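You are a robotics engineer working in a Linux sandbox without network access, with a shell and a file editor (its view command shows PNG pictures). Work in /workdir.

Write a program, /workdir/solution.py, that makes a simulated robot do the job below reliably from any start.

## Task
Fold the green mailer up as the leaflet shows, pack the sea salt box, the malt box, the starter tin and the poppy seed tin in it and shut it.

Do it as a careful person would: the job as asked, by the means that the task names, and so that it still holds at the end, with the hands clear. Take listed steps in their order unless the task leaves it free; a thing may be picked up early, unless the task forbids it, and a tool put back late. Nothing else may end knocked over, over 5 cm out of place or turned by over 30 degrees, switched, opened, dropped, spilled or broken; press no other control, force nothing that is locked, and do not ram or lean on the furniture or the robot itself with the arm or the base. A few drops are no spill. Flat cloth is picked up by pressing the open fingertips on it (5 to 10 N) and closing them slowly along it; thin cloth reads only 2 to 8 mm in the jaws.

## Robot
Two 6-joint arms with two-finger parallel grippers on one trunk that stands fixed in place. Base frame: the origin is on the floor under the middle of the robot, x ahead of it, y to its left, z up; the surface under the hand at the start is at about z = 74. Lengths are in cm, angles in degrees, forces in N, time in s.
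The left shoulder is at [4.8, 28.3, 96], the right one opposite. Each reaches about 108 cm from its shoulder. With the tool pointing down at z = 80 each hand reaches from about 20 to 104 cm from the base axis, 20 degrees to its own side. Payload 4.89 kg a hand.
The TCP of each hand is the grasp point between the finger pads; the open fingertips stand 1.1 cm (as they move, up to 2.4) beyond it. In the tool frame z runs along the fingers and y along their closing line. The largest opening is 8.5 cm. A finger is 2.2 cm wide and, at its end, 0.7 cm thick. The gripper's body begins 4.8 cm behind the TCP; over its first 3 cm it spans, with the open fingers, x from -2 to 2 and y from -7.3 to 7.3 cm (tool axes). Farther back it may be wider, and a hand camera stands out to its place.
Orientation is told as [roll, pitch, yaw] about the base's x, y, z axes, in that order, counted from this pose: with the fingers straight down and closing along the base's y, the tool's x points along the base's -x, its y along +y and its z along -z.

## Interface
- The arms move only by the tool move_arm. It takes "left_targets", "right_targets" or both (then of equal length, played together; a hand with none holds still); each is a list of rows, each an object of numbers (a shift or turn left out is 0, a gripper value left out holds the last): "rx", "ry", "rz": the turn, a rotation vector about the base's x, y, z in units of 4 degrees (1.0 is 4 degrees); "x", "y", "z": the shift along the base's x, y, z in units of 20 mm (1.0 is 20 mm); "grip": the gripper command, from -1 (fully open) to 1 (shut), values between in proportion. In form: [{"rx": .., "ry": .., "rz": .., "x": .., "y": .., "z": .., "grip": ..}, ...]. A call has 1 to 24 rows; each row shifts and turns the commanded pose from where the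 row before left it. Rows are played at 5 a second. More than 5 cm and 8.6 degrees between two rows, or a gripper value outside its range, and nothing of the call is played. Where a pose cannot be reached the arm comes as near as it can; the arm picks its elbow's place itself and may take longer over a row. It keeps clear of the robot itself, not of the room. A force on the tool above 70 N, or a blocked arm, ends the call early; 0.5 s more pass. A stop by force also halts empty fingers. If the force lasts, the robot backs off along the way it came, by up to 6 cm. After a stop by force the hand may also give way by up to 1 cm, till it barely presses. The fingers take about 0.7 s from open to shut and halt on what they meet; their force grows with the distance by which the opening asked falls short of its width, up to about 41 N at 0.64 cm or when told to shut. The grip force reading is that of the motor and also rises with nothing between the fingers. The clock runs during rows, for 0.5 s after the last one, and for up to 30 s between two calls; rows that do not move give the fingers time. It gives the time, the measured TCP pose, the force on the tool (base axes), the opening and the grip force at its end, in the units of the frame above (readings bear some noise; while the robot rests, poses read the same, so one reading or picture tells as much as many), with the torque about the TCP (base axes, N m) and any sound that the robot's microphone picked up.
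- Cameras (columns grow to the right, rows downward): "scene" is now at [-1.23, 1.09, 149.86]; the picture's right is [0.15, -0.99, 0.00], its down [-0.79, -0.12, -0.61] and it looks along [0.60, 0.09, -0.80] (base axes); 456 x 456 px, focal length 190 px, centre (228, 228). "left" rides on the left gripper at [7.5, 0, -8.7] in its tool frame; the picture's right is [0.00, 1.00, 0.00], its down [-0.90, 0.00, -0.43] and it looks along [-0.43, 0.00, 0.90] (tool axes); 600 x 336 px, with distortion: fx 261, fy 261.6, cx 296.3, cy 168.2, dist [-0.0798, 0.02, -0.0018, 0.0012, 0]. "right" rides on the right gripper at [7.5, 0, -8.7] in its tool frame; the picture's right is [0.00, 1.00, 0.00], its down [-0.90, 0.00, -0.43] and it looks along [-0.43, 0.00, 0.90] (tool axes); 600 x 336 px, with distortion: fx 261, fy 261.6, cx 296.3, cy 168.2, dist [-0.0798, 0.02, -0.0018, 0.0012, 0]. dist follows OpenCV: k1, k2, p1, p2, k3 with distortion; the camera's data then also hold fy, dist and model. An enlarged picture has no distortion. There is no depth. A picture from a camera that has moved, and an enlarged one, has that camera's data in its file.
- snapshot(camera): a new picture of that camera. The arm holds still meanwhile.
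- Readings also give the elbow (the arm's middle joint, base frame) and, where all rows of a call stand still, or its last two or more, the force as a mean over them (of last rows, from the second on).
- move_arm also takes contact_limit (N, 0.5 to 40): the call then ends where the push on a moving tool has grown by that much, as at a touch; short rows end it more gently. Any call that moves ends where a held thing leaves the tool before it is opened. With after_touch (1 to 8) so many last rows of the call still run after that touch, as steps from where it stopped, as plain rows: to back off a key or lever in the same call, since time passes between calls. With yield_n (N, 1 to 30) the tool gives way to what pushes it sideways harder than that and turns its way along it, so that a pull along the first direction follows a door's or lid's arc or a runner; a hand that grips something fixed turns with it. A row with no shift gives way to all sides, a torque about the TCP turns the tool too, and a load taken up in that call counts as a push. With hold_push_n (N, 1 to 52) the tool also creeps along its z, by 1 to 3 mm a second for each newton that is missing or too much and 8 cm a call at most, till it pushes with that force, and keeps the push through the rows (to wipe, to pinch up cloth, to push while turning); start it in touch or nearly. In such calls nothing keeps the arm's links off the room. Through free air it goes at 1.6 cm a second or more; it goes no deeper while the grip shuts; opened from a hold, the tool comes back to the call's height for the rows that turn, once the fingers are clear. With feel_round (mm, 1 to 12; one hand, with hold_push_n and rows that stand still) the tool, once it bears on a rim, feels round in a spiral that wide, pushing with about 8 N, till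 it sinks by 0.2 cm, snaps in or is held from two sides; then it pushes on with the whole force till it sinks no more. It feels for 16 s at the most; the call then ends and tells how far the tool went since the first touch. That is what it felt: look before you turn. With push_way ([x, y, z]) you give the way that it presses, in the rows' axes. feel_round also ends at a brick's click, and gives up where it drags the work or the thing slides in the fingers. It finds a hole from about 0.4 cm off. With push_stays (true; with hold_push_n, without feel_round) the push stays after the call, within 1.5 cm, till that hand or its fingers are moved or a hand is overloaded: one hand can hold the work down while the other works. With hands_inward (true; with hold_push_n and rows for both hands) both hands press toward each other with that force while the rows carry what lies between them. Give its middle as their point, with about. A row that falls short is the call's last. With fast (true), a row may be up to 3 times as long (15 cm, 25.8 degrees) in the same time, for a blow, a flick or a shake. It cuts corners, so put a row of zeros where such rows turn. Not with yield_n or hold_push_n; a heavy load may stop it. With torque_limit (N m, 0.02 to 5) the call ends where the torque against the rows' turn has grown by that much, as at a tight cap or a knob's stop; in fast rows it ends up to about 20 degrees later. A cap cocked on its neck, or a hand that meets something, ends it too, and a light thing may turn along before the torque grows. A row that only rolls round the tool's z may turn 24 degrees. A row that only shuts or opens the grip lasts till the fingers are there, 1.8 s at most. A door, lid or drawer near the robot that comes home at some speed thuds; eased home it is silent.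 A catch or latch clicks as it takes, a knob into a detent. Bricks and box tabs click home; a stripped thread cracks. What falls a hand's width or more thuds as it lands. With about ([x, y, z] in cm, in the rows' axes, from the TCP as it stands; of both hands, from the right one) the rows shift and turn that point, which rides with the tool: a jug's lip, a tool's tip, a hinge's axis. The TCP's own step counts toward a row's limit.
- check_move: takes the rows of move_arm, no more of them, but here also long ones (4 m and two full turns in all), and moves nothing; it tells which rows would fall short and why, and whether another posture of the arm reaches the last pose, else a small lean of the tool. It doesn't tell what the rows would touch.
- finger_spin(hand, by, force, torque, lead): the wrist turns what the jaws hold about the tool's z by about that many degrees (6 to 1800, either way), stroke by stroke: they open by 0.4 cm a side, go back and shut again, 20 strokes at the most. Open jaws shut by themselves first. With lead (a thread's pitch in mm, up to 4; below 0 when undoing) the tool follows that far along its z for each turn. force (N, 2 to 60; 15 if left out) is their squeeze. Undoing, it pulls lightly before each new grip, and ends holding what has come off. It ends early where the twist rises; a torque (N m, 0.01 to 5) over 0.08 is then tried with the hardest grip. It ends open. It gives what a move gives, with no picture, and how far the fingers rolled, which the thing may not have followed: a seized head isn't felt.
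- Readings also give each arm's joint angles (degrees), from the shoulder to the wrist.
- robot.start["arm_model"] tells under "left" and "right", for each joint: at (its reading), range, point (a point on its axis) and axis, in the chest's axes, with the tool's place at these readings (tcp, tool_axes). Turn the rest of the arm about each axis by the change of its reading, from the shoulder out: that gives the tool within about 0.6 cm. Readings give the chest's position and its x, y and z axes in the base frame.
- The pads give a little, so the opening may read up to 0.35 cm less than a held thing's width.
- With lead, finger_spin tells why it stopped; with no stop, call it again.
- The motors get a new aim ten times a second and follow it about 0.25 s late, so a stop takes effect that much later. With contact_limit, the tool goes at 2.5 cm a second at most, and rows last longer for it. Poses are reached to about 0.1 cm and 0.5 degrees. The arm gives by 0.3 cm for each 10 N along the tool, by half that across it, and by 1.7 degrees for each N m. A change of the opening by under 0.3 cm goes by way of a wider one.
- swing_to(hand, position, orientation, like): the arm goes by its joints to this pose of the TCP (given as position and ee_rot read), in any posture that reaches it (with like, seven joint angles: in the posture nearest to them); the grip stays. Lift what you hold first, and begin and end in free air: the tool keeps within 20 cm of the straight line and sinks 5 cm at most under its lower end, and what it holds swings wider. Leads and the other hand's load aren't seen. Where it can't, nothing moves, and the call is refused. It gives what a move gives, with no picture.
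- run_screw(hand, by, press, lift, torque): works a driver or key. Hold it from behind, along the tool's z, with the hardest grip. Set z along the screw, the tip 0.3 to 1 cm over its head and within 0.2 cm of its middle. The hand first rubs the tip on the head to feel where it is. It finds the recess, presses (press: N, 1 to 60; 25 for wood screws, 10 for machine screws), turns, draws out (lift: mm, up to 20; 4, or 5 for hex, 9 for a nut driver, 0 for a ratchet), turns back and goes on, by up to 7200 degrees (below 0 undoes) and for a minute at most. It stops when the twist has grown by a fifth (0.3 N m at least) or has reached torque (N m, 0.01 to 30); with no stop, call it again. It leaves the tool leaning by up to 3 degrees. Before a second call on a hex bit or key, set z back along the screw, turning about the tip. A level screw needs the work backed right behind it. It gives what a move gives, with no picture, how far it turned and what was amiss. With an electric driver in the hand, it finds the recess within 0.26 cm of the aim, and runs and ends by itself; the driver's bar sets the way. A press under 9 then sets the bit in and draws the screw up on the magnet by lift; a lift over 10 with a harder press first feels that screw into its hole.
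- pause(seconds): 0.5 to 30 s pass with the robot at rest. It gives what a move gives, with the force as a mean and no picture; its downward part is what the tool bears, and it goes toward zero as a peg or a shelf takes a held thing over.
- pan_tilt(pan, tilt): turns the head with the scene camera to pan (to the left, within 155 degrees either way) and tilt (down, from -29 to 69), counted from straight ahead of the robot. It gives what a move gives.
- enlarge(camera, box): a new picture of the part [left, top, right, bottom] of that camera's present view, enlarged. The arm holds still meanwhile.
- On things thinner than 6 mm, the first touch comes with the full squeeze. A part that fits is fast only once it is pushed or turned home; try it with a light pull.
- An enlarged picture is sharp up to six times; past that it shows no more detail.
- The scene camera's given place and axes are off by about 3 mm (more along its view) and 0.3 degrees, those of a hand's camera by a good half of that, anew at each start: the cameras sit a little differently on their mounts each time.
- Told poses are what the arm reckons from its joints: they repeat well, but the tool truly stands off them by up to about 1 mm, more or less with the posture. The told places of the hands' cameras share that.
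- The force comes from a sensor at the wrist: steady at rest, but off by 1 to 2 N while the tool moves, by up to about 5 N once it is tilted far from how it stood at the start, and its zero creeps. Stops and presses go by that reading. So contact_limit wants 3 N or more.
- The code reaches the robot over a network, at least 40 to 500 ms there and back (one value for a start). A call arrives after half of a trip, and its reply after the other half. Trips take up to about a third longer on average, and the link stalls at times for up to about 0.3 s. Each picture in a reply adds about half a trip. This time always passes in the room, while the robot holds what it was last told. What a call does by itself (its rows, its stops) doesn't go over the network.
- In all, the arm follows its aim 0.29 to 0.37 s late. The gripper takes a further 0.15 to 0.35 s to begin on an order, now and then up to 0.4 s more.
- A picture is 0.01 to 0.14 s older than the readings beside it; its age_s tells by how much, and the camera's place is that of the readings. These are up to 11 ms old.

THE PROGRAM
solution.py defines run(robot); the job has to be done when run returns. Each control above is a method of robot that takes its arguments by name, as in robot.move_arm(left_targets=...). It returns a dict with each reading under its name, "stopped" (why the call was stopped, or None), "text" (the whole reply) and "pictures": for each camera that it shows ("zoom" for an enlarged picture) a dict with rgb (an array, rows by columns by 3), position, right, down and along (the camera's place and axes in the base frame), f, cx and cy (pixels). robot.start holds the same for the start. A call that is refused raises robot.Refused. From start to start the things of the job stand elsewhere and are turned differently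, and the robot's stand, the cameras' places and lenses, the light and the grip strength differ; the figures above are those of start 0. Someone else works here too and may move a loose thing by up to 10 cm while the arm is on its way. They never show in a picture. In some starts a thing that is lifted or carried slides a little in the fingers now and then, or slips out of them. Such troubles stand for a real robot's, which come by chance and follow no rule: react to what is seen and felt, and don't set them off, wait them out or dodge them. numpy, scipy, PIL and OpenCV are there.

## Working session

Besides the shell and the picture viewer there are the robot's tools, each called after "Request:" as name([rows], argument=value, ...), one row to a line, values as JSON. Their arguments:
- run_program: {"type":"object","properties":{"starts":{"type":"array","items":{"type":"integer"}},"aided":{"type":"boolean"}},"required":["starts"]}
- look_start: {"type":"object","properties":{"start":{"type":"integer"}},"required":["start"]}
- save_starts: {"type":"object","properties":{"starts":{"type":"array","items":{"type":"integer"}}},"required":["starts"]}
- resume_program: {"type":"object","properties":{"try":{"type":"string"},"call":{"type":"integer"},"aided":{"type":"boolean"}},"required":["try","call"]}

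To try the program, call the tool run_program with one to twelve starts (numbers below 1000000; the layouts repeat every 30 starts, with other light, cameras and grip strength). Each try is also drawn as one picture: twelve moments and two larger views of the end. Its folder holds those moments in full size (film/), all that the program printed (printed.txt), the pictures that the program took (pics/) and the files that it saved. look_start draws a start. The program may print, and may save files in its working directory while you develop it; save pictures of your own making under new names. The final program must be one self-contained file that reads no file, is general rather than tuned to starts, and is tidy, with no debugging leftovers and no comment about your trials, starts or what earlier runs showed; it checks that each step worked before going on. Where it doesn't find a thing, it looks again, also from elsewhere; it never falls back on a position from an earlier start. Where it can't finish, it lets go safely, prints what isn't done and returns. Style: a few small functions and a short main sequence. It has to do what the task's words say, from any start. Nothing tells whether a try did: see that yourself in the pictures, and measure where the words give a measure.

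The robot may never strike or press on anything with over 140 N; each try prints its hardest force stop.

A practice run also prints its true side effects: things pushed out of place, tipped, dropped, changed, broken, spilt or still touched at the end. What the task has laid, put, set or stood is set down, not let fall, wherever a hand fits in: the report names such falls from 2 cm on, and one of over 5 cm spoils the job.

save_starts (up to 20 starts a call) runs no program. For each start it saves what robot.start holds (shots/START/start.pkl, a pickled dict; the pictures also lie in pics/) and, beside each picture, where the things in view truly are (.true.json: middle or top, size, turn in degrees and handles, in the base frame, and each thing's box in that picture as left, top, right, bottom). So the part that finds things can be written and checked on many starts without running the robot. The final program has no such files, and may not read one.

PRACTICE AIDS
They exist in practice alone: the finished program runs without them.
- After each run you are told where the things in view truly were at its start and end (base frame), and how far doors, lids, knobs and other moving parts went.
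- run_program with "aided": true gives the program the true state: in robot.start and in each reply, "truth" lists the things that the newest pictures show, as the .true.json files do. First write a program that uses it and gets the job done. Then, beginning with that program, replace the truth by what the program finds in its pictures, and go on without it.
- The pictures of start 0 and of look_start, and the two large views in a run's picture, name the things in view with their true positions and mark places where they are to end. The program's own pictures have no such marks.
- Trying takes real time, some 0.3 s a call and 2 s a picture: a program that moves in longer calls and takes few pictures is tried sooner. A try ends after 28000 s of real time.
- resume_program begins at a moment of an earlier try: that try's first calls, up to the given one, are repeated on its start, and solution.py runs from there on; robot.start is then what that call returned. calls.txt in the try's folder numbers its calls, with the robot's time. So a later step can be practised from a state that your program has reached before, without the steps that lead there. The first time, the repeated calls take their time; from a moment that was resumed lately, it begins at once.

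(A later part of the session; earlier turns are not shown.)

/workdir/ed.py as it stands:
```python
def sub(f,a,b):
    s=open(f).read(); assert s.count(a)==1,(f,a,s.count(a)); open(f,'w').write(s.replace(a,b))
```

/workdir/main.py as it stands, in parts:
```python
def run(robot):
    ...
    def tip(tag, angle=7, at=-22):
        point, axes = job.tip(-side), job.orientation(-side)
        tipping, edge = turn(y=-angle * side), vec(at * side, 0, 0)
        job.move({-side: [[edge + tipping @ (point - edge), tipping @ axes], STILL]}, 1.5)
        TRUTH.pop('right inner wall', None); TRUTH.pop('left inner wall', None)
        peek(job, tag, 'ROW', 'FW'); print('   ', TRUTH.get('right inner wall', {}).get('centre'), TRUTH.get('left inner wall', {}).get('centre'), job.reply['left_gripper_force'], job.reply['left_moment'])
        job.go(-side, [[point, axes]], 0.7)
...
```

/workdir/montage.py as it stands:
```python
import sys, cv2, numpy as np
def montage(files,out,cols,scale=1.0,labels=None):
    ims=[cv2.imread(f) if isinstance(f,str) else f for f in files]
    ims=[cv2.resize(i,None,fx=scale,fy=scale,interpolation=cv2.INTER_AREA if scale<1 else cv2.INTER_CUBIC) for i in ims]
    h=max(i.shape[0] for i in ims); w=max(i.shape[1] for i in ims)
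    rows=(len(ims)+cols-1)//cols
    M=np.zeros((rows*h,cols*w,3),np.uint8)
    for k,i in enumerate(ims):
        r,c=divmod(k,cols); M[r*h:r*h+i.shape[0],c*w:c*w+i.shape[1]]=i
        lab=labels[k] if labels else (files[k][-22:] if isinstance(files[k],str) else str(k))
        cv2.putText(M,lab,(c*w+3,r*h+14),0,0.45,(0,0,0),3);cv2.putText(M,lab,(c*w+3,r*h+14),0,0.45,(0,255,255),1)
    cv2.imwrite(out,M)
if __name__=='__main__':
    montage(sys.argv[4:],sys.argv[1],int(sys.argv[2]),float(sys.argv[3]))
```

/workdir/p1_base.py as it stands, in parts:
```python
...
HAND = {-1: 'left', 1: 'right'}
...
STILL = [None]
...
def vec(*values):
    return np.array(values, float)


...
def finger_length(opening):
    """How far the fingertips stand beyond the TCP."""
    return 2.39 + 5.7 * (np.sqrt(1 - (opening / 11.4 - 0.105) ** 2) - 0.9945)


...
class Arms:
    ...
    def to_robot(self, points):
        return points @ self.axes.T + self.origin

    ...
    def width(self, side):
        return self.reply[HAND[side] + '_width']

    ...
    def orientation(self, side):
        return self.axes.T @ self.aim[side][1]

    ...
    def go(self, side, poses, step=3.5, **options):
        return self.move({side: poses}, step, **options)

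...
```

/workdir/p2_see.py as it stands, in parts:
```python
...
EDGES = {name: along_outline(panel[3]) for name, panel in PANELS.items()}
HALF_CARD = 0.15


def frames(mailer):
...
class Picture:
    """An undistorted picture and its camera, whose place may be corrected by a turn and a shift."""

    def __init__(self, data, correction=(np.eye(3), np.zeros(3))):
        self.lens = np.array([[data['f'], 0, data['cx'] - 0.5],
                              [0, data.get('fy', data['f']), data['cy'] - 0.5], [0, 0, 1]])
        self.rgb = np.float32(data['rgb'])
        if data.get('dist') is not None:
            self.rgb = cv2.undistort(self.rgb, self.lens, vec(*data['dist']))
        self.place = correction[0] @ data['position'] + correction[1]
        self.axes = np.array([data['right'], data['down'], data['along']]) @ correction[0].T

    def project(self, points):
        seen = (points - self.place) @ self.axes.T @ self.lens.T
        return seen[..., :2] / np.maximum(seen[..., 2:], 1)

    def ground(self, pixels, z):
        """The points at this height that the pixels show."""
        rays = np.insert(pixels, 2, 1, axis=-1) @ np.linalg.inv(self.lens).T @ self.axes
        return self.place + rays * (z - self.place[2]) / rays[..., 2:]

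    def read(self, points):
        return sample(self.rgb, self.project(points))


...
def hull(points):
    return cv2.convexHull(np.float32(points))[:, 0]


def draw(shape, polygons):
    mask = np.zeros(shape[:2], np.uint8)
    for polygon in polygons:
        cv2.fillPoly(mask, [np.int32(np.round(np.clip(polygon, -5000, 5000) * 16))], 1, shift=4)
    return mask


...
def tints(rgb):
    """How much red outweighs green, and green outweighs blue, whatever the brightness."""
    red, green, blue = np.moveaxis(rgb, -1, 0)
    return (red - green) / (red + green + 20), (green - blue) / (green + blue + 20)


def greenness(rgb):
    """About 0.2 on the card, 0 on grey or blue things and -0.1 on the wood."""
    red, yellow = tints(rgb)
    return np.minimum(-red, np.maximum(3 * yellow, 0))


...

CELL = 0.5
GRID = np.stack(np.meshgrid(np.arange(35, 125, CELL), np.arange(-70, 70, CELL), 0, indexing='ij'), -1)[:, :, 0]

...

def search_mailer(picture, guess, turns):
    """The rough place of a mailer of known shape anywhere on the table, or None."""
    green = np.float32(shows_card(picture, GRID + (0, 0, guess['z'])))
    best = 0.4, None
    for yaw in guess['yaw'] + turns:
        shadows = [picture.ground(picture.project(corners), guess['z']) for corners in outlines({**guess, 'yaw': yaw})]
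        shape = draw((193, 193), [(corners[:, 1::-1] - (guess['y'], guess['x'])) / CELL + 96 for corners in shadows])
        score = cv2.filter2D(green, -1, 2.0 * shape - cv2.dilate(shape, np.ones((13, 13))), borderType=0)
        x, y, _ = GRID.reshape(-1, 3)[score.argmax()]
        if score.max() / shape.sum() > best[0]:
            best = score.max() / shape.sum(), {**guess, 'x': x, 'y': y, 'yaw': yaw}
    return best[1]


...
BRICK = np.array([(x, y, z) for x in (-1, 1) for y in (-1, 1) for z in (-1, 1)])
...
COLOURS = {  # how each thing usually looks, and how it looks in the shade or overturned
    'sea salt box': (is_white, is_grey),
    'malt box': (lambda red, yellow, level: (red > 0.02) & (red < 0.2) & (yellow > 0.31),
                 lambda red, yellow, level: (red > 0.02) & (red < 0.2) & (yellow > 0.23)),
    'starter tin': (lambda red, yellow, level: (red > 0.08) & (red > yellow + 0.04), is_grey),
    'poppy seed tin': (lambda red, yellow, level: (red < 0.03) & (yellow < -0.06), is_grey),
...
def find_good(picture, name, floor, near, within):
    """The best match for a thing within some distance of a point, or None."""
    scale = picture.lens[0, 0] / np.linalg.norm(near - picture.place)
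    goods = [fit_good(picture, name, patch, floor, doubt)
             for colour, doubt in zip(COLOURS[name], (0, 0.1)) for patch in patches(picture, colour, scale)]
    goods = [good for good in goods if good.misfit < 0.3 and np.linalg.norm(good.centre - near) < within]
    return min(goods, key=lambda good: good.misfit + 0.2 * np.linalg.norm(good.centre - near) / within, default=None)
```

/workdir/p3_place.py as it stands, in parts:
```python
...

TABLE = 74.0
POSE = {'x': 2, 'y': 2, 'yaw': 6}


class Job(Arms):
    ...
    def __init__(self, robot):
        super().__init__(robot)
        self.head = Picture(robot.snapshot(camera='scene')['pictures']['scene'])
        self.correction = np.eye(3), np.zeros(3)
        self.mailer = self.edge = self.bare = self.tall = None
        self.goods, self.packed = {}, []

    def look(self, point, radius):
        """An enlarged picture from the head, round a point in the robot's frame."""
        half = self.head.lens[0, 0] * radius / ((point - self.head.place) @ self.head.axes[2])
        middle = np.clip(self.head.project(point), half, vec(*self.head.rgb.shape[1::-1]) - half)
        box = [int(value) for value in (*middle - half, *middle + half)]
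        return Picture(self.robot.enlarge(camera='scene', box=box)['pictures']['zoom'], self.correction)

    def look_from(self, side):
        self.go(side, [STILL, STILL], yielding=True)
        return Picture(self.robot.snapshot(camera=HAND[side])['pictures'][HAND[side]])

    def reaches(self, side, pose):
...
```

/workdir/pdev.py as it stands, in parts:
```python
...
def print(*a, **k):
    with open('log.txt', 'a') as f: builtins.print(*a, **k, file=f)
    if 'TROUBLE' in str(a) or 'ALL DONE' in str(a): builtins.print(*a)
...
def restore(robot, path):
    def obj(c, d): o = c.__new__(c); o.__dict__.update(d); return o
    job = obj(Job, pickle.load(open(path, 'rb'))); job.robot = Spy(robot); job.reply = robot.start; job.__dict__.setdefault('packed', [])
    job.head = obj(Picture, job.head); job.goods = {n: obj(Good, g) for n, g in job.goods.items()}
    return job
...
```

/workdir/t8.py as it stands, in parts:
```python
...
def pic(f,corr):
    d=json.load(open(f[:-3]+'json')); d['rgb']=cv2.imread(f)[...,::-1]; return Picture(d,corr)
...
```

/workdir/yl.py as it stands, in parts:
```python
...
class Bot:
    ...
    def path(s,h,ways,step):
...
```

Request:
resume_program(try="092_start162", call=186, aided=true)

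```text
start 162: the program ran to its end; ended at 371 s after 18 calls; force stops 0; side effects: kit box front is still touched; picture: runs/094_start162/film.png
truly, at the start (base frame, cm): green mailer middle [75.8, -6.8, 74.1], turned -73.0 degrees; sea salt box middle [90.3, 31.8, 74.9], turned -17.0 degrees; green mailer inside top [76.2, -6.7, 74.3], turned -73.0 degrees; malt box middle [93.1, -22.8, 74.9], turned -101.0 degrees; starter tin middle [86.2, 21.4, 74.9], turned 146.0 degrees; poppy seed tin middle [104.4, -22.3, 74.9], turned 45.0 degrees; green mailer right front ear middle [71.3, -20.1, 74.1], turned to -0.0 degrees (shut 90.0, open 0.0); blue handle middle [75.9, 41.0, 77.0], turned 0.0 degrees; green mailer front wall middle [67.8, -9.3, 74.1], turned to 0.0 degrees (shut 90.0, open 0.0); yellow handle middle [74.9, 49.5, 77.0], turned 0.0 degrees; green mailer right wall top middle [80.6, -21.8, 74.1], turned to 0.0 degrees (shut 90.0, open 0.0); green mailer right inner wall middle [81.6, -25.0, 74.1], turned to 0.0 degrees (shut 90.0, open 0.0); green mailer left inner wall middle [70.1, 11.5, 74.1], turned to 0.0 degrees (shut 90.0, open 0.0); green mailer right outer wall middle [79.6, -18.6, 74.1], turned to -0.0 degrees (shut 90.0, open 0.0); red handle middle [85.9, 40.0, 77.0], turned 0.0 degrees; green mailer left wall top middle [71.1, 8.3, 74.1], turned to 0.0 degrees (shut 90.0, open 0.0)
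truly, at the end (base frame, cm): green mailer middle [76.7, -4.2, 74.1], turned -89.0 degrees; sea salt box middle [90.3, 31.8, 74.9], turned -17.0 degrees; green mailer inside top [77.1, -4.2, 74.3], turned -89.0 degrees; malt box middle [89.5, -31.4, 74.9], turned -180.0 degrees; starter tin middle [86.2, 21.4, 74.9], turned 146.0 degrees; poppy seed tin middle [104.4, -22.3, 74.9], turned 45.0 degrees; green mailer left front ear middle [73.4, 4.8, 77.1], turned to 86.9 degrees (shut 90.0, open 0.0); green mailer front wall middle [71.3, -4.4, 77.2], turned to 89.6 degrees (shut 90.0, open 0.0); green mailer left back ear middle [79.7, 5.1, 77.2], turned to 82.4 degrees (shut 90.0, open 0.0); green mailer left outer wall middle [76.4, 8.2, 74.2], turned to 0.8 degrees (shut 90.0, open 0.0); green mailer back wall middle [82.3, -4.1, 77.2], turned to 85.5 degrees (shut 90.0, open 0.0); green mailer left wall top middle [76.3, 11.5, 74.2], turned to 0.4 degrees (shut 90.0, open 0.0); green mailer right inner wall middle [77.1, -23.4, 74.2], turned to -0.1 degrees (shut 90.0, open 0.0); green mailer lid middle [82.9, -4.1, 85.5], turned to 0.5 degrees (shut 90.0, open 0.0); green mailer left lid wing middle [82.7, 6.3, 85.5], turned to 0.0 degrees (shut 90.0, open 0.0); green mailer right front ear middle [73.9, -13.5, 77.1], turned to 86.5 degrees (shut 90.0, open 0.0)
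truly, parts that move: green mailer right front ear turns from 90 (shut) to 0 (open) degrees: -0 at the start, -0 to 86.6 on the way, 86.5 at the end; green mailer front wall turns from 90 (shut) to 0 (open) degrees: 0 at the start, 0 to 89.6 on the way, 89.6 at the end; green mailer right wall top turns from 90 (shut) to 0 (open) degrees: 0 at the start, -0.2 to 0 on the way, 0 at the end; green mailer right inner wall turns from 90 (shut) to 0 (open) degrees: 0 at the start, -0.1 to 0 on the way, -0.1 at the end; green mailer left inner wall turns from 90 (shut) to 0 (open) degrees: 0 at the start, 0 to 0.6 on the way, 0.6 at the end; green mailer right outer wall turns from 90 (shut) to 0 (open) degrees: -0 at the start, -0 to -0 on the way, 0 at the end; green mailer left wall top turns from 90 (shut) to 0 (open) degrees: 0 at the start, -0.4 to 0.4 on the way, 0.4 at the end; green mailer left front ear turns from 90 (shut) to 0 (open) degrees: 87.1 at the start, 86.9 to 87.1 on the way, 86.9 at the end
348s #3 first [-0.8 -0.1 1.2] -0 bw75.4 FW=79.0 l[-5.5 -5.4 5.8] F[-0 2 0] w0.3 r[26.9 0.1 8.0] F[1 -2 0] w0.0 
    [76.9, -22.8, 75.2] None 35.2 [-0.06, 0.09, -0.04]
351s #6 second [-0.3 -0.1 1.8] -0 bw77.3 FW=80.6 l[-5.5 -5.4 5.8] F[0 2 0] w0.3 r[26.9 0.1 8.0] F[0 -2 0] w0.0 
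    [77.0, -23.2, 77.7] None 35.4 [0.0, 0.16, -0.08]
355s #9 third [-0.5 0.0 2.8] -0 bw80.5 FW=83.8 l[-6.1 -5.4 5.9] F[0 2 -0] w0.3 r[26.9 0.1 8.0] F[0 -1 1] w0.0 
    [77.0, -22.6, 81.0] None 35.0 [0.05, 0.12, -0.13]
366s #14 repinched [-0.3 0.0 1.9] -0 bw79.0 FW=82.7 l[-5.5 -5.5 5.8] F[0 1 0] w0.3 r[27.0 0.1 8.0] F[0 -2 1] w0.0 
    [77.0, -23.2, 78.2] None 16.7 [0.02, 0.1, -0.07]
369s #17 again [-0.3 0.0 1.8] -0 bw78.6 FW=82.2 l[-5.5 -5.4 5.8] F[0 1 -0] w0.3 r[27.0 0.1 8.0] F[1 -1 1] w0.0 
    [77.0, -23.2, 78.0] None 16.2 [0.0, 0.1, -0.08]
```

```bash
cd /workdir; ls runs/092_start162/pics | grep png | head -20 | tr '\n' ' '; cat t8.py | head -40
```

```text
000_left.png 000_right.png 000_scene.png 001_scene.png 003_zoom.png 007_right.png 011_right.png 014_zoom.png 016_zoom.png 017_zoom.png 018_zoom.png 022_left.png 026_left.png 029_left.png 035_right.png 040_right.png 051_zoom.png 052_zoom.png 053_zoom.png 057_left.png exec(''.join(open(f).read() for f in ('p1_base.py','p2_see.py','p3_place.py','p4_fold.py','p5_pack.py','p6_shut.py','p7_main.py','pdev.py')))
import sys,json,glob
from builtins import print
class R: start=None; Refused=Exception
def pic(f,corr):
    d=json.load(open(f[:-3]+'json')); d['rgb']=cv2.imread(f)[...,::-1]; return Picture(d,corr)
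def drawmap(job):
    im=np.zeros((*GRID.shape[:2],3),np.uint8); im[job.bare]=(120,120,120); im[job.tall]=(0,0,255)
    for g in job.goods.values(): im[draw(GRID.shape,[hull(on_grid(g.corners))])>0]=(0,255,255)
    im[draw(GRID.shape,[on_grid(c) for c in outlines(job.mailer)])>0]=(0,160,0)
    return cv2.resize(im[::-1,::-1][:140],None,fx=2,fy=2,interpolation=0)
if __name__=='__main__':
    ims=[]
    for run in sys.argv[1:]:
        job=restore(R,run+'/job_place_blank.pkl')
        n=int(re.search(r'#(\d+) SAVED place_blank',open(run+'/log.txt').read()).group(1))
        calls=[l.split()[3] for l in open(run+'/calls.txt') if l[0].isdigit()]
        k=sum(c=='enlarge' for c in calls[:n]); fs=sorted(glob.glob(run+'/pics/*zoom.png'))[k-2:k]
        map_table(job,[pic(f,job.correction) for f in fs]); ims.append(drawmap(job))
    while len(ims)%3: ims.append(ims[0]*0)
    cv2.imwrite('/tmp/m.png',np.vstack([np.hstack(ims[i:i+3]) for i in range(0,len(ims),3)]))
```

```bash
cd /workdir && python3 montage.py /tmp/m.png 3 0.7 runs/092_start162/pics/016_zoom.png runs/092_start162/pics/017_zoom.png runs/092_start162/pics/052_zoom.png runs/092_start162/pics/022_left.png runs/092_start162/pics/026_left.png runs/092_start162/pics/029_left.png; python3 -c "
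import cv2; print(cv2.imread('/workdir/runs/092_start162/pics/016_zoom.png').shape)"
```

```text
(456, 456, 3)
```

View /tmp/m.png

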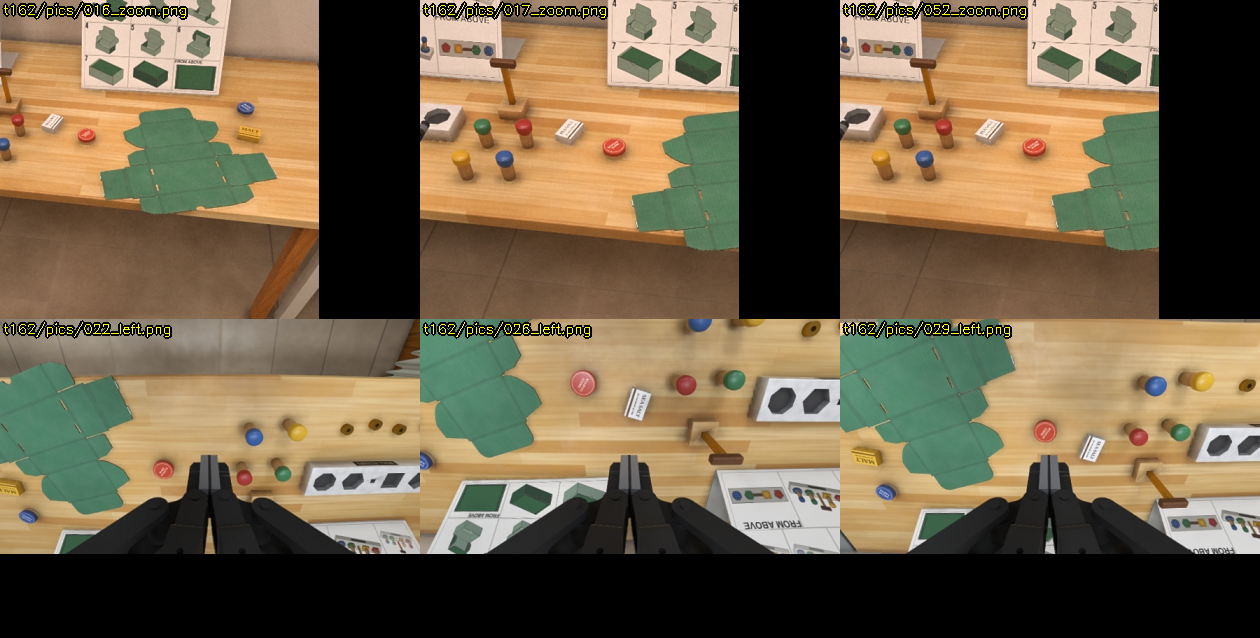

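Request:
save_starts(starts=[1001,1002,1003,1004,1005,1006,1007,1008,1009,1010,1011,1012,1013,1014,1015,1016,1017,1018,1019,1020])

```text
shots/1001: start.pkl, pics/000_scene.true.json, pics/000_right.true.json, pics/000_left.true.json
shots/1002: start.pkl, pics/000_scene.true.json, pics/000_right.true.json, pics/000_left.true.json
shots/1003: start.pkl, pics/000_scene.true.json, pics/000_right.true.json, pics/000_left.true.json
shots/1004: start.pkl, pics/000_scene.true.json, pics/000_right.true.json, pics/000_left.true.json
shots/1005: start.pkl, pics/000_scene.true.json, pics/000_right.true.json, pics/000_left.true.json
shots/1006: start.pkl, pics/000_scene.true.json, pics/000_right.true.json, pics/000_left.true.json
shots/1007: start.pkl, pics/000_scene.true.json, pics/000_right.true.json, pics/000_left.true.json
shots/1008: start.pkl, pics/000_scene.true.json, pics/000_right.true.json, pics/000_left.true.json
shots/1009: start.pkl, pics/000_scene.true.json, pics/000_right.true.json, pics/000_left.true.json
shots/1010: start.pkl, pics/000_scene.true.json, pics/000_right.true.json, pics/000_left.true.json
shots/1011: start.pkl, pics/000_scene.true.json, pics/000_right.true.json, pics/000_left.true.json
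shots/1012: start.pkl, pics/000_scene.true.json, pics/000_right.true.json, pics/000_left.true.json
shots/1013: start.pkl, pics/000_scene.true.json, pics/000_right.true.json, pics/000_left.true.json
shots/1014: start.pkl, pics/000_scene.true.json, pics/000_right.true.json, pics/000_left.true.json
shots/1015: start.pkl, pics/000_scene.true.json, pics/000_right.true.json, pics/000_left.true.json
shots/1016: start.pkl, pics/000_scene.true.json, pics/000_right.true.json, pics/000_left.true.json
shots/1017: start.pkl, pics/000_scene.true.json, pics/000_right.true.json, pics/000_left.true.json
shots/1018: start.pkl, pics/000_scene.true.json, pics/000_right.true.json, pics/000_left.true.json
shots/1019: start.pkl, pics/000_scene.true.json, pics/000_right.true.json, pics/000_left.true.json
shots/1020: start.pkl, pics/000_scene.true.json, pics/000_right.true.json, pics/000_left.true.json
```

Request:
save_starts(starts=[1021,1022,1023,1024,1025,1026,1027,1028,1029,1030,1031,1032,1033,1034,1035,1036,1037,1038,1039,1040])

```text
shots/1021: start.pkl, pics/000_scene.true.json, pics/000_right.true.json, pics/000_left.true.json
shots/1022: start.pkl, pics/000_scene.true.json, pics/000_right.true.json, pics/000_left.true.json
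shots/1023: start.pkl, pics/000_scene.true.json, pics/000_right.true.json, pics/000_left.true.json
shots/1024: start.pkl, pics/000_scene.true.json, pics/000_right.true.json, pics/000_left.true.json
shots/1025: start.pkl, pics/000_scene.true.json, pics/000_right.true.json, pics/000_left.true.json
shots/1026: start.pkl, pics/000_scene.true.json, pics/000_right.true.json, pics/000_left.true.json
shots/1027: start.pkl, pics/000_scene.true.json, pics/000_right.true.json, pics/000_left.true.json
shots/1028: start.pkl, pics/000_scene.true.json, pics/000_right.true.json, pics/000_left.true.json
shots/1029: start.pkl, pics/000_scene.true.json, pics/000_right.true.json, pics/000_left.true.json
shots/1030: start.pkl, pics/000_scene.true.json, pics/000_right.true.json, pics/000_left.true.json
shots/1031: start.pkl, pics/000_scene.true.json, pics/000_right.true.json, pics/000_left.true.json
shots/1032: start.pkl, pics/000_scene.true.json, pics/000_right.true.json, pics/000_left.true.json
shots/1033: start.pkl, pics/000_scene.true.json, pics/000_right.true.json, pics/000_left.true.json
shots/1034: start.pkl, pics/000_scene.true.json, pics/000_right.true.json, pics/000_left.true.json
shots/1035: start.pkl, pics/000_scene.true.json, pics/000_right.true.json, pics/000_left.true.json
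shots/1036: start.pkl, pics/000_scene.true.json, pics/000_right.true.json, pics/000_left.true.json
shots/1037: start.pkl, pics/000_scene.true.json, pics/000_right.true.json, pics/000_left.true.json
shots/1038: start.pkl, pics/000_scene.true.json, pics/000_right.true.json, pics/000_left.true.json
shots/1039: start.pkl, pics/000_scene.true.json, pics/000_right.true.json, pics/000_left.true.json
shots/1040: start.pkl, pics/000_scene.true.json, pics/000_right.true.json, pics/000_left.true.json
```

Request:
save_starts(starts=[1041,1042,1043,1044,1045,1046,1047,1048,1049,1050,1051,1052,1053,1054,1055,1056,1057,1058,1059,1060])

```text
shots/1041: start.pkl, pics/000_scene.true.json, pics/000_right.true.json, pics/000_left.true.json
shots/1042: start.pkl, pics/000_scene.true.json, pics/000_right.true.json, pics/000_left.true.json
shots/1043: start.pkl, pics/000_scene.true.json, pics/000_right.true.json, pics/000_left.true.json
shots/1044: start.pkl, pics/000_scene.true.json, pics/000_right.true.json, pics/000_left.true.json
shots/1045: start.pkl, pics/000_scene.true.json, pics/000_right.true.json, pics/000_left.true.json
shots/1046: start.pkl, pics/000_scene.true.json, pics/000_right.true.json, pics/000_left.true.json
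shots/1047: start.pkl, pics/000_scene.true.json, pics/000_right.true.json, pics/000_left.true.json
shots/1048: start.pkl, pics/000_scene.true.json, pics/000_right.true.json, pics/000_left.true.json
shots/1049: start.pkl, pics/000_scene.true.json, pics/000_right.true.json, pics/000_left.true.json
shots/1050: start.pkl, pics/000_scene.true.json, pics/000_right.true.json, pics/000_left.true.json
shots/1051: start.pkl, pics/000_scene.true.json, pics/000_right.true.json, pics/000_left.true.json
shots/1052: start.pkl, pics/000_scene.true.json, pics/000_right.true.json, pics/000_left.true.json
shots/1053: start.pkl, pics/000_scene.true.json, pics/000_right.true.json, pics/000_left.true.json
shots/1054: start.pkl, pics/000_scene.true.json, pics/000_right.true.json, pics/000_left.true.json
shots/1055: start.pkl, pics/000_scene.true.json, pics/000_right.true.json, pics/000_left.true.json
shots/1056: start.pkl, pics/000_scene.true.json, pics/000_right.true.json, pics/000_left.true.json
shots/1057: start.pkl, pics/000_scene.true.json, pics/000_right.true.json, pics/000_left.true.json
shots/1058: start.pkl, pics/000_scene.true.json, pics/000_right.true.json, pics/000_left.true.json
shots/1059: start.pkl, pics/000_scene.true.json, pics/000_right.true.json, pics/000_left.true.json
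shots/1060: start.pkl, pics/000_scene.true.json, pics/000_right.true.json, pics/000_left.true.json
```

```bash
cd /workdir && python3 montage.py /tmp/m.png 8 0.38 $(for s in $(seq 1001 1024); do echo shots/$s/pics/000_scene.png; done); ls shots | wc -l; head -c 600 shots/1001/pics/000_scene.true.json
```

```text
90
{"time_s": 0.0, "things": [{"name": "green mailer", "centre": [74.5, -0.6, 74.1], "size": [18.6, 10.8, 0.3], "yaw": -119.0, "tilt": 0, "foot_top_z": [74.0, 74.3], "box": [198, 261, 245, 291]}, {"name": "sea salt box", "centre": [86.3, 24.2, 74.9], "size": [5.8, 3.8, 1.9], "yaw": 169.0, "tilt": 0, "foot_top_z": [74.0, 75.9], "box": [165, 254, 174, 263]}, {"name": "green mailer inside", "top": [74.9, -0.8, 74.3], "size": [14.2, 8.1], "yaw": -119.0}, {"name": "malt box", "centre": [75.7, -31.4, 74.9], "size": [5.8, 3.8, 1.9], "yaw": 50.0, "tilt": 0, "foot_top_z": [74.0, 75.9], "box": [281, 264, 2
```

View /tmp/m.png

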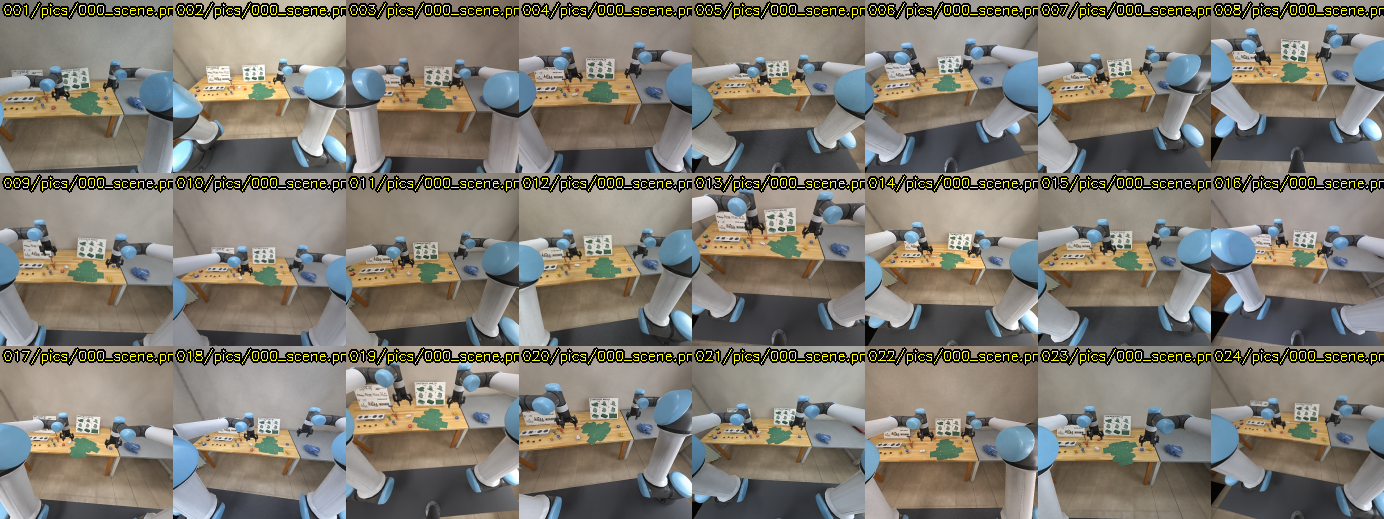

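```bash
cd /workdir && cat > t17.py <<'EOF'
exec(open('t8.py').read().split("if __name__")[0])
import os
I=(np.eye(3),np.zeros(3))
rows={}
dirs=sorted(glob.glob('shots/*'))+['runs/092_start162']
X,Y=np.meshgrid(np.arange(68,100,0.7),np.arange(-40,45,0.7))
P=np.stack([X,Y,0*X+74],-1)
for cam in ('scene','left','right'):
    out=[]
    for d in dirs:
        p=pic(f'{d}/pics/000_{cam}.png',I)
        rgb=p.read(P).reshape(-1,3); r,y=tints(rgb)
        wood=rgb[(r>0.02)&(y>0.08)&(rgb[:,1]>50)]; card=rgb[greenness(rgb)>0.07]
        if len(wood)<50 or len(card)<30: continue
        w,c=np.median(wood,0),np.median(card,0)
        out.append([*tints(w),w[1],w[0],*tints(c),c[1]])
        if '162' in d or '1002' in d: print(d,cam,w,c,np.round(out[-1],3))
    out=np.array(out); print(cam,len(out),' wood red,yel,G,R | card red,yel,G')
    for q in (0,5,50,95,100): print('  ',q,np.round(np.percentile(out,q,axis=0),3))
    print('   corr red',np.corrcoef(out[:,0],out[:,4])[0,1].round(2),'yel',np.corrcoef(out[:,1],out[:,5])[0,1].round(2), 'resid', np.std(out[:,0]-out[:,4]).round(3), np.std(out[:,1]-out[:,5]).round(3))
EOF
python3 t17.py
```

```text
shots/1002 scene [252.125   213.62402 137.59277] [103.88037 156.98828 120.31152] [ 7.90000e-02  2.05000e-01  2.13624e+02  2.52125e+02 -1.89000e-01
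  1.23000e-01  1.56988e+02]
runs/092_start162 scene [223.71875 165.19531 102.10742] [ 91.51416 125.8125   92.20508] [ 1.43000e-01  2.20000e-01  1.65195e+02  2.23719e+02 -1.45000e-01
  1.41000e-01  1.25812e+02]
scene 91  wood red,yel,G,R | card red,yel,G
   0 [ 5.70000e-02  1.60000e-01  1.32326e+02  1.61347e+02 -2.28000e-01
  8.60000e-02  9.89450e+01]
   5 [ 8.10000e-02  1.73000e-01  1.41905e+02  1.74337e+02 -2.02000e-01
  9.40000e-02  1.03883e+02]
   50 [ 9.90000e-02  1.94000e-01  1.64164e+02  2.04250e+02 -1.88000e-01
  1.16000e-01  1.23827e+02]
   95 [ 1.20000e-01  2.17000e-01  1.95249e+02  2.36974e+02 -1.64000e-01
  1.40000e-01  1.47720e+02]
   100 [ 1.49000e-01  2.32000e-01  2.13624e+02  2.52125e+02 -1.35000e-01
  1.54000e-01  1.56988e+02]
   corr red 0.96 yel 0.93 resid 0.004 0.005
shots/1002 left [170.46124  140.44318   90.806274] [63.242947 98.98954  76.69699 ] [ 9.10000e-02  1.98000e-01  1.40443e+02  1.70461e+02 -1.96000e-01
  1.14000e-01  9.89900e+01]
runs/092_start162 left [207.36188 173.09357 118.06758] [ 84.54246 134.79164 108.9962 ] [ 8.60000e-02  1.77000e-01  1.73094e+02  2.07362e+02 -2.10000e-01
  9.80000e-02  1.34792e+02]
left 91  wood red,yel,G,R | card red,yel,G
   0 [ 8.00000e-02  1.62000e-01  1.06744e+02  1.36089e+02 -2.10000e-01
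  8.70000e-02  7.73630e+01]
   5 [ 8.40000e-02  1.74000e-01  1.37002e+02  1.70842e+02 -2.06000e-01
  9.70000e-02  1.00954e+02]
   50 [ 1.03000e-01  1.95000e-01  1.59535e+02  2.00651e+02 -1.89000e-01
  1.14000e-01  1.22234e+02]
   95 [ 1.29000e-01  2.17000e-01  1.91261e+02  2.42221e+02 -1.67000e-01
  1.37000e-01  1.46918e+02]
   100 [ 1.36000e-01  2.26000e-01  2.09157e+02  2.54314e+02 -1.49000e-01
  1.46000e-01  1.58964e+02]
   corr red 0.94 yel 0.88 resid 0.005 0.006
shots/1002 right [174.23315 136.14153  82.86897] [ 67.02233 101.02727  74.63672] [ 1.15000e-01  2.23000e-01  1.36142e+02  1.74233e+02 -1.81000e-01
  1.35000e-01  1.01027e+02]
runs/092_start162 right [223.96179  186.0888   121.858864] [ 90.4786  142.05688 112.06597] [ 8.80000e-02  1.96000e-01  1.86089e+02  2.23962e+02 -2.04000e-01
  1.09000e-01  1.42057e+02]
right 91  wood red,yel,G,R | card red,yel,G
   0 [ 6.70000e-02  1.66000e-01  1.34791e+02  1.68516e+02 -2.26000e-01
  9.00000e-02  1.01027e+02]
   5 [ 7.80000e-02  1.73000e-01  1.41049e+02  1.71830e+02 -2.17000e-01
  9.40000e-02  1.04432e+02]
   50 [ 1.00000e-01  1.98000e-01  1.64683e+02  2.08148e+02 -1.89000e-01
  1.16000e-01  1.22233e+02]
   95 [ 1.23000e-01  2.20000e-01  1.98324e+02  2.45057e+02 -1.71000e-01
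  1.35000e-01  1.50300e+02]
   100 [ 1.61000e-01  2.29000e-01  2.15348e+02  2.53245e+02 -1.30000e-01
  1.58000e-01  1.67495e+02]
   corr red 0.93 yel 0.92 resid 0.006 0.005
```

```bash
cd /workdir && cp p2_see.py p2_see.bak && cp p3_place.py p3_place.bak && python3 - <<'EOF'
from ed import sub
sub('p2_see.py', '''    """An undistorted picture and its camera, whose place may be corrected by a turn and a shift."""

    def __init__(self, data, correction=(np.eye(3), np.zeros(3))):
''', '''    """An undistorted, colour-balanced picture and its camera, whose place may be corrected by a turn and a shift."""

    def __init__(self, data, gains=np.ones(3), correction=(np.eye(3), np.zeros(3))):
''')
sub('p2_see.py', "        self.rgb = np.float32(data['rgb'])\n", "        self.rgb = np.float32(np.minimum(data['rgb'] * gains, 255 * gains.min()))\n")
sub('p2_see.py', '''def search_mailer(''', '''def colour_gains(picture):
    """The factors for red, green and blue that take out a camera's cast, judged by the card on the table."""
    rgb = picture.read(GRID + (0, 0, TABLE))[GRID[..., 0] < 100]
    card = rgb[greenness(rgb) > 0.07]
    return CARD_COLOUR / np.median(card, axis=0) if len(card) > 200 else np.ones(3)


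def search_mailer(''')
sub('p2_see.py', "CELL = 0.5\n", "TABLE = 74.0\nCELL = 0.5\n")
sub('p2_see.py', "HALF_CARD = 0.15\n", "HALF_CARD = 0.15\nCARD_COLOUR = vec(81, 123, 95)\n")
sub('p3_place.py', "TABLE = 74.0\n", "")
sub('p3_place.py', """        self.correction = np.eye(3), np.zeros(3)
        self.mailer""", """        self.gains = {camera: colour_gains(Picture(data)) for camera, data in robot.start['pictures'].items()}
        self.correction = np.eye(3), np.zeros(3)
        self.mailer""")
sub('p3_place.py', """        return Picture(self.robot.enlarge(camera='scene', box=box)['pictures']['zoom'], self.correction)

    def look_from(self, side):
        self.go(side, [STILL, STILL], yielding=True)
        return Picture(self.robot.snapshot(camera=HAND[side])['pictures'][HAND[side]])
""", '''        data = self.robot.enlarge(camera='scene', box=box)['pictures']['zoom']
        return Picture(data, self.gains['scene'], self.correction)

    def look_from(self, side):
        """A picture from a hand, with its grey fingertips blacked out."""
        self.go(side, [STILL, STILL], yielding=True)
        picture = Picture(self.robot.snapshot(camera=HAND[side])['pictures'][HAND[side]], self.gains[HAND[side]])
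        fingers = [BRICK * (1.1, 0.55, 2) + (0, way * (self.width(side) / 2 + 0.3), -1.8) for way in (-1, 1)]
        fingers = [self.to_robot(self.tip(side) + corners @ self.orientation(side).T) for corners in fingers]
        picture.rgb[draw(picture.rgb.shape, [hull(picture.project(corners)) for corners in fingers]) > 0] = 0
        return picture
''')
EOF
sed -i 's/return Picture(d,corr)/return Picture(d,np.ones(3) if gains is None else gains,corr)/; s/def pic(f,corr):/def pic(f,corr,gains=None):/' t8.py
cat > t18.py <<'EOF'
exec(open('t8.py').read().split("if __name__")[0])
I=(np.eye(3),np.zeros(3))
# finger mask check: camera pose -> tool pose
ims=[]
for f,w in (('runs/092_start162/pics/022_left.png',0),('runs/092_start162/pics/035_right.png',6.0),('runs/092_start162/pics/040_right.png',6.0),(sorted(glob.glob('runs/092_start131/pics/*right.png'))[-1],8.5)):
    p=pic(f,I)
    C=np.array([[0,1,0],[-.9,0,-.43],[-.43,0,.9]]); A=p.axes.T@C
    tcp=p.place-A@vec(7.5,0,-8.7); tip=tcp+A[:,2]*finger_length(w)
    fingers = [BRICK * (1.1, 0.55, 2) + (0, way * (w / 2 + 0.3), -1.8) for way in (-1, 1)]
    im=np.uint8(p.rgb[...,::-1]).copy()
    for c in fingers: cv2.polylines(im,[np.int32(hull(p.project(tip+c@A.T)))],True,(0,0,255),1)
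    ims.append(im)
cv2.imwrite('/tmp/m.png',np.vstack([np.hstack(ims[:2]),np.hstack(ims[2:])]))
EOF
python3 t18.py
```

```text
(no output)
```

View /tmp/m.png

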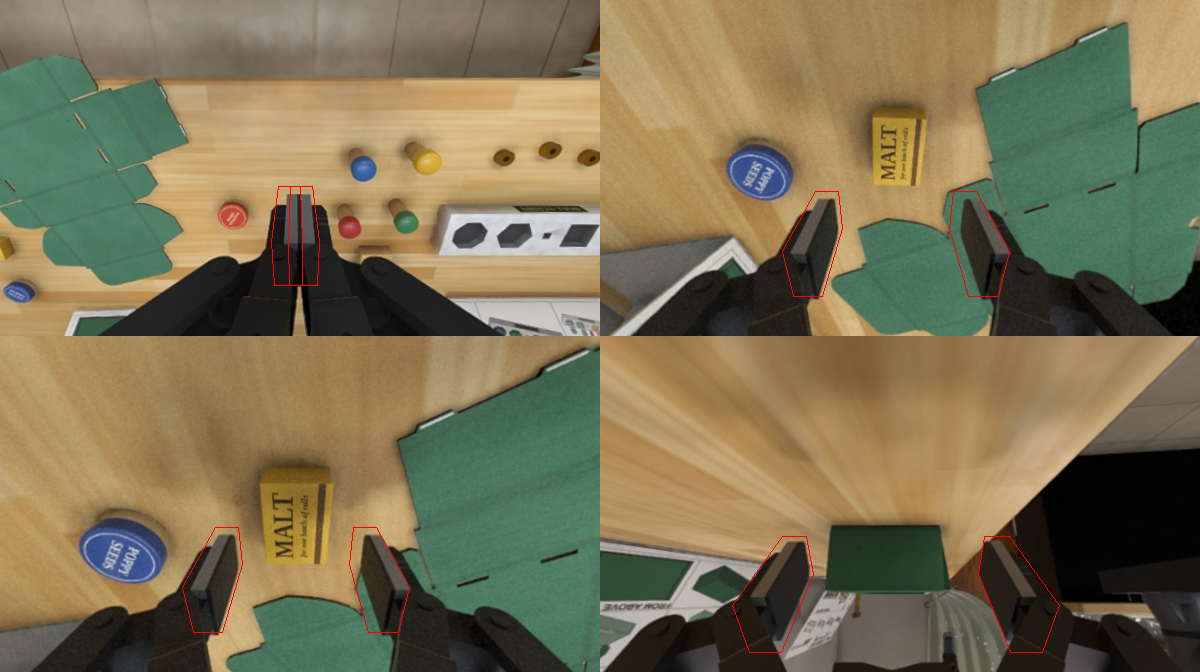

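```bash
cd /workdir && cat > t19.py <<'EOF'
exec(open('t8.py').read().split("if __name__")[0])
import os
from multiprocessing import Pool
I=(np.eye(3),np.zeros(3))
def load(f,cast):
    d=json.load(open(f[:-3]+'json')); d['rgb']=np.uint8(np.clip(cv2.imread(f)[...,::-1]*cast,0,255)); return d
def one(run):
    s=int(run.split('start')[1]); T={}
    for cam in ('scene','left','right'):
        for t in json.load(open(f'shots/{s%30}/pics/000_{cam}.true.json'))['things']: T[t['name']]=t
    job=restore(R,run+'/job_calibrate.pkl')
    n=int(re.search(r'#(\d+) SAVED calibrate',open(run+'/log.txt').read()).group(1))
    calls=[l.split()[3] for l in open(run+'/calls.txt') if l[0].isdigit()]
    k=sum(c=='enlarge' for c in calls[:n]); fs=sorted(glob.glob(run+'/pics/*zoom.png'))[k+1:k+3]
    out={}
    for tag,cast,wb,res in CASES:
        g=colour_gains(Picture(load(run+'/pics/000_scene.png',cast))) if wb else np.ones(3)
        ps=[Picture(load(f,cast),g*res,job.correction) for f in fs]
        for name in COLOURS:
            seen=[find_good(p,name,TABLE,vec(82,job.mailer['y'],TABLE),58) for p in ps]
            seen=[q for q in seen if q and -2<q.centre[0]-job.edge[0]<48]
            q=min(seen,key=lambda q:q.misfit,default=None)
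            if name in T: out[tag,name]=(np.linalg.norm((q.centre-T[name]['centre'])[:2]),q.misfit,q.size[2]) if q else (np.nan,np.nan,0)
    return run,out
o=np.ones(3)
CASES=[('raw',o,0,o),('wb',o,1,o),('wb red',vec(1.1,1,.92),1,o),('wb green',vec(.92,1.05,.95),1,o),('wb bright',o*1.3,1,o),('wb dark',o*.7,1,o),
       ('res r+',o,1,vec(1.04,1,1)),('res r-',o,1,vec(.96,1,1)),('res b+',o,1,vec(1,1,1.04)),('res b-',o,1,vec(1,1,.96))]
if __name__=='__main__':
    runs=[r for r in sorted(glob.glob('runs/0[789]*')) if r>='runs/077' and os.path.exists(r+'/job_calibrate.pkl')]
    res=Pool(4).map(one,runs); print(len(runs),'runs')
    for tag,*_ in CASES:
        line=f'{tag:10}'; bad=[]
        for name in COLOURS:
            a=np.array([o_[tag,name] for _,o_ in res if (tag,name) in o_])
            line+=f' | {name[:4]} miss {np.isnan(a[:,0]).sum()} off {(a[:,0]>1.5).sum()} edge {(a[:,2]>2).sum()} m50 {np.nanmedian(a[:,1]):.2f} max {np.nanmax(a[:,1]):.2f}'
            bad+=[(r[5:],name[:4],np.round(o_[tag,name],2).tolist()) for r,o_ in res if (tag,name) in o_ and not (o_[tag,name][0]<1.5 and o_[tag,name][1]<0.24)]
        print(line)
        if tag in('wb',): print('    ',bad)
EOF
nproc; ls shots | head -3; time python3 t19.py
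```

```text
2
0
1
10
44 runs
raw        | sea  miss 2 off 0 edge 0 m50 0.07 max 0.10 | malt miss 0 off 0 edge 0 m50 0.08 max 0.13 | star miss 0 off 0 edge 0 m50 0.13 max 0.20 | popp miss 1 off 0 edge 0 m50 0.20 max 0.29
wb         | sea  miss 0 off 0 edge 0 m50 0.07 max 0.11 | malt miss 0 off 0 edge 0 m50 0.08 max 0.13 | star miss 0 off 0 edge 0 m50 0.13 max 0.19 | popp miss 0 off 0 edge 0 m50 0.21 max 0.29
     [('077_start2', 'popp', [0.57, 0.25, 1.9]), ('079_start15', 'popp', [0.57, 0.27, 1.9]), ('080_start19', 'popp', [0.68, 0.26, 1.9]), ('080_start20', 'popp', [0.88, 0.24, 1.9]), ('081_start20', 'popp', [0.87, 0.24, 1.9]), ('090_start50', 'popp', [0.42, 0.25, 1.9]), ('090_start54', 'popp', [0.53, 0.25, 1.9]), ('092_start162', 'popp', [0.6, 0.29, 1.9]), ('092_start312', 'popp', [0.76, 0.24, 1.9])]
wb red     | sea  miss 0 off 0 edge 0 m50 0.08 max 0.13 | malt miss 0 off 0 edge 0 m50 0.08 max 0.13 | star miss 0 off 0 edge 0 m50 0.13 max 0.19 | popp miss 0 off 0 edge 0 m50 0.21 max 0.29
wb green   | sea  miss 0 off 0 edge 0 m50 0.07 max 0.10 | malt miss 0 off 0 edge 0 m50 0.08 max 0.11 | star miss 0 off 0 edge 0 m50 0.14 max 0.21 | popp miss 0 off 0 edge 0 m50 0.20 max 0.29
wb bright  | sea  miss 0 off 0 edge 0 m50 0.07 max 0.11 | malt miss 0 off 0 edge 0 m50 0.09 max 0.23 | star miss 0 off 0 edge 0 m50 0.14 max 0.23 | popp miss 0 off 0 edge 0 m50 0.21 max 0.29
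wb dark    | sea  miss 0 off 0 edge 0 m50 0.08 max 0.13 | malt miss 0 off 0 edge 0 m50 0.08 max 0.13 | star miss 0 off 0 edge 0 m50 0.13 max 0.18 | popp miss 0 off 0 edge 0 m50 0.20 max 0.29
res r+     | sea  miss 0 off 0 edge 0 m50 0.09 max 0.17 | malt miss 0 off 0 edge 0 m50 0.08 max 0.13 | star miss 0 off 0 edge 0 m50 0.13 max 0.17 | popp miss 1 off 0 edge 0 m50 0.22 max 0.29
res r-     | sea  miss 0 off 0 edge 0 m50 0.07 max 0.09 | malt miss 0 off 0 edge 0 m50 0.08 max 0.13 | star miss 0 off 0 edge 0 m50 0.15 max 0.21 | popp miss 0 off 0 edge 0 m50 0.19 max 0.27
res b+     | sea  miss 0 off 0 edge 0 m50 0.07 max 0.12 | malt miss 0 off 0 edge 0 m50 0.08 max 0.12 | star miss 0 off 0 edge 0 m50 0.13 max 0.17 | popp miss 0 off 0 edge 0 m50 0.20 max 0.28
res b-     | sea  miss 0 off 0 edge 0 m50 0.07 max 0.10 | malt miss 0 off 0 edge 0 m50 0.07 max 0.12 | star miss 0 off 0 edge 0 m50 0.15 max 0.21 | popp miss 1 off 0 edge 0 m50 0.22 max 0.29
real	1m12.225s
user	2m17.504s
sys	0m2.726s
```

```bash
cd /workdir && cat > t20.py <<'EOF'
src=open('t19.py').read()
exec(src.split("if __name__=='__main__'")[0])
CASES[:]=[CASES[1],CASES[6],CASES[8],CASES[9]]
for k in list(COLOURS):
    if 'pop' not in k: del COLOURS[k]
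main=src.split("if __name__=='__main__'")[1]
for r_,y_ in ((0.03,-0.04),(0.05,-0.03),(0.05,-0.02)):
    print(r_,y_)
    COLOURS['poppy seed tin']=(lambda red,yellow,level:(red<r_)&(yellow<y_),is_grey)
    exec('if 1'+main.replace("if tag in('wb',): print('    ',bad)",""))
EOF
python3 t20.py
python3 - <<'EOF'
exec(open('/workdir/t8.py').read().split("if __name__")[0].replace("open(f).read()","open('/workdir/'+f).read()"))
I=(np.eye(3),np.zeros(3))
# tints of white paper after balancing
for cam in ('scene','left','right'):
    out=[]
    for d in sorted(glob.glob('/workdir/shots/*')):
        f=f'{d}/pics/000_{cam}.png'; p=pic(f,I,colour_gains(pic(f,I)))
        for t in json.load(open(f[:-3]+'true.json'))['things']:
            if t['name']=='sea salt box':
                rgb=p.read(vec(*t['centre'])+BRICK[None,1::2]*(.6,.6,.95))[0]; c=rgb[rgb[:,1].argmax()]
                if c[1]>120: out.append([*tints(c),c[1]])
    print(cam,len(out),np.round(np.percentile(out,(2,50,98),axis=0),3).tolist())
EOF
```

```text
0.03 -0.04
44 runs
wb         | popp miss 0 off 0 edge 0 m50 0.20 max 0.28
res r+     | popp miss 1 off 0 edge 0 m50 0.22 max 0.28
res b+     | popp miss 0 off 0 edge 0 m50 0.19 max 0.27
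res b-     | popp miss 0 off 0 edge 0 m50 0.20 max 0.29
0.05 -0.03
44 runs
wb         | popp miss 0 off 0 edge 0 m50 0.17 max 0.24
res r+     | popp miss 0 off 0 edge 0 m50 0.19 max 0.28
res b+     | popp miss 0 off 0 edge 0 m50 0.16 max 0.23
res b-     | popp miss 0 off 0 edge 0 m50 0.18 max 0.26
0.05 -0.02
44 runs
wb         | popp miss 0 off 0 edge 0 m50 0.17 max 0.23
res r+     | popp miss 0 off 0 edge 0 m50 0.19 max 0.27
res b+     | popp miss 1 off 0 edge 0 m50 0.16 max 0.23
res b-     | popp miss 0 off 0 edge 0 m50 0.18 max 0.25
scene 86 [[-0.0, 0.002, 187.94], [0.014, 0.015, 215.169], [0.029, 0.035, 245.796]]
left 87 [[0.0, 0.0, 189.169], [0.016, 0.012, 220.074], [0.028, 0.024, 249.374]]
right 36 [[0.0, 0.002, 146.028], [0.014, 0.013, 212.967], [0.03, 0.021, 240.322]]
```

```bash
cd /workdir && grep -n "colour_gains\|CARD_COLOUR\|^TABLE\|blacked" p[1-7]*.py && grep -n "poppy seed tin'" p2_see.py && sed -n '/^def raise_side_wall/,/^def astride/p' p4_fold.py && sed -n '/^def lock_side_wall/,/^def hand_over/p' p4_fold.py
```

```text
p2_see.py:46:CARD_COLOUR = vec(81, 123, 95)
p2_see.py:209:TABLE = 74.0
p2_see.py:218:def colour_gains(picture):
p2_see.py:222:    return CARD_COLOUR / np.median(card, axis=0) if len(card) > 200 else np.ones(3)
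p3_place.py:13:        self.gains = {camera: colour_gains(Picture(data)) for camera, data in robot.start['pictures'].items()}
p3_place.py:27:        """A picture from a hand, with its grey fingertips blacked out."""
265:    'poppy seed tin': (lambda red, yellow, level: (red < 0.03) & (yellow < -0.06), is_grey),
def raise_side_wall(job, side):
    """Tip the mailer with the other hand, so that a finger gets under the side wall, and stand that up."""
    point, axes = job.tip(-side), job.orientation(-side)
    tipping, edge = turn(y=-7 * side), vec((-9.5 if job.mailer.get(('outer', -side)) else -22) * side, 0, 0)
    job.move({-side: [[edge + tipping @ (point - edge), tipping @ axes]],
              side: [[vec(25.5 * side, 0, 6), hand(side, 0, 45), 0]]}, 1.5)
    job.go(side, [vec(24.5 * side, 0, 1), vec(20.5 * side, 0, 1)], 1.5)
    job.go(-side, [[point, axes]], 0.7)
    job.mailer['outer', side] = 90
    for start in (10, 30, 30, 30):
        job.go(side, [under_side_wall(side, angle) for angle in (*range(start, 91, 10), 95)], 1)
        back, outer = observe(job, 'back', ('outer', side))
        check(outer > 75, f'the {HAND[side]} wall did not come up')
        if back > 85:
            return
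        straighten_back_wall(job, side)


def astride(side, inner, outer):
def lock_side_wall(job, side):
    """Raise a side wall, roll it in and press on it till both tabs have clicked."""
    straighten_back_wall(job, side)
    raise_side_wall(job, side)
    job.clicks = 0
    for stages in (ROLL, *[ROLL_AGAIN] * 5):
        roll_side_wall(job, side, stages)
        if sprung_open(job, side):
            job.mailer['outer', side], job.clicks = 48, 0
            straighten_back_wall(job, side)
            continue
        for v in (-0.5, 1):
            press_wall_top(job, side, v)
            if job.clicks >= 2:
                job.mailer.update({('outer', side): 90, ('top', side): 81, ('inner', side): 98})
                return
    raise Trouble(f'the tabs of the {HAND[side]} wall did not lock')


def hand_over(job, side):
```

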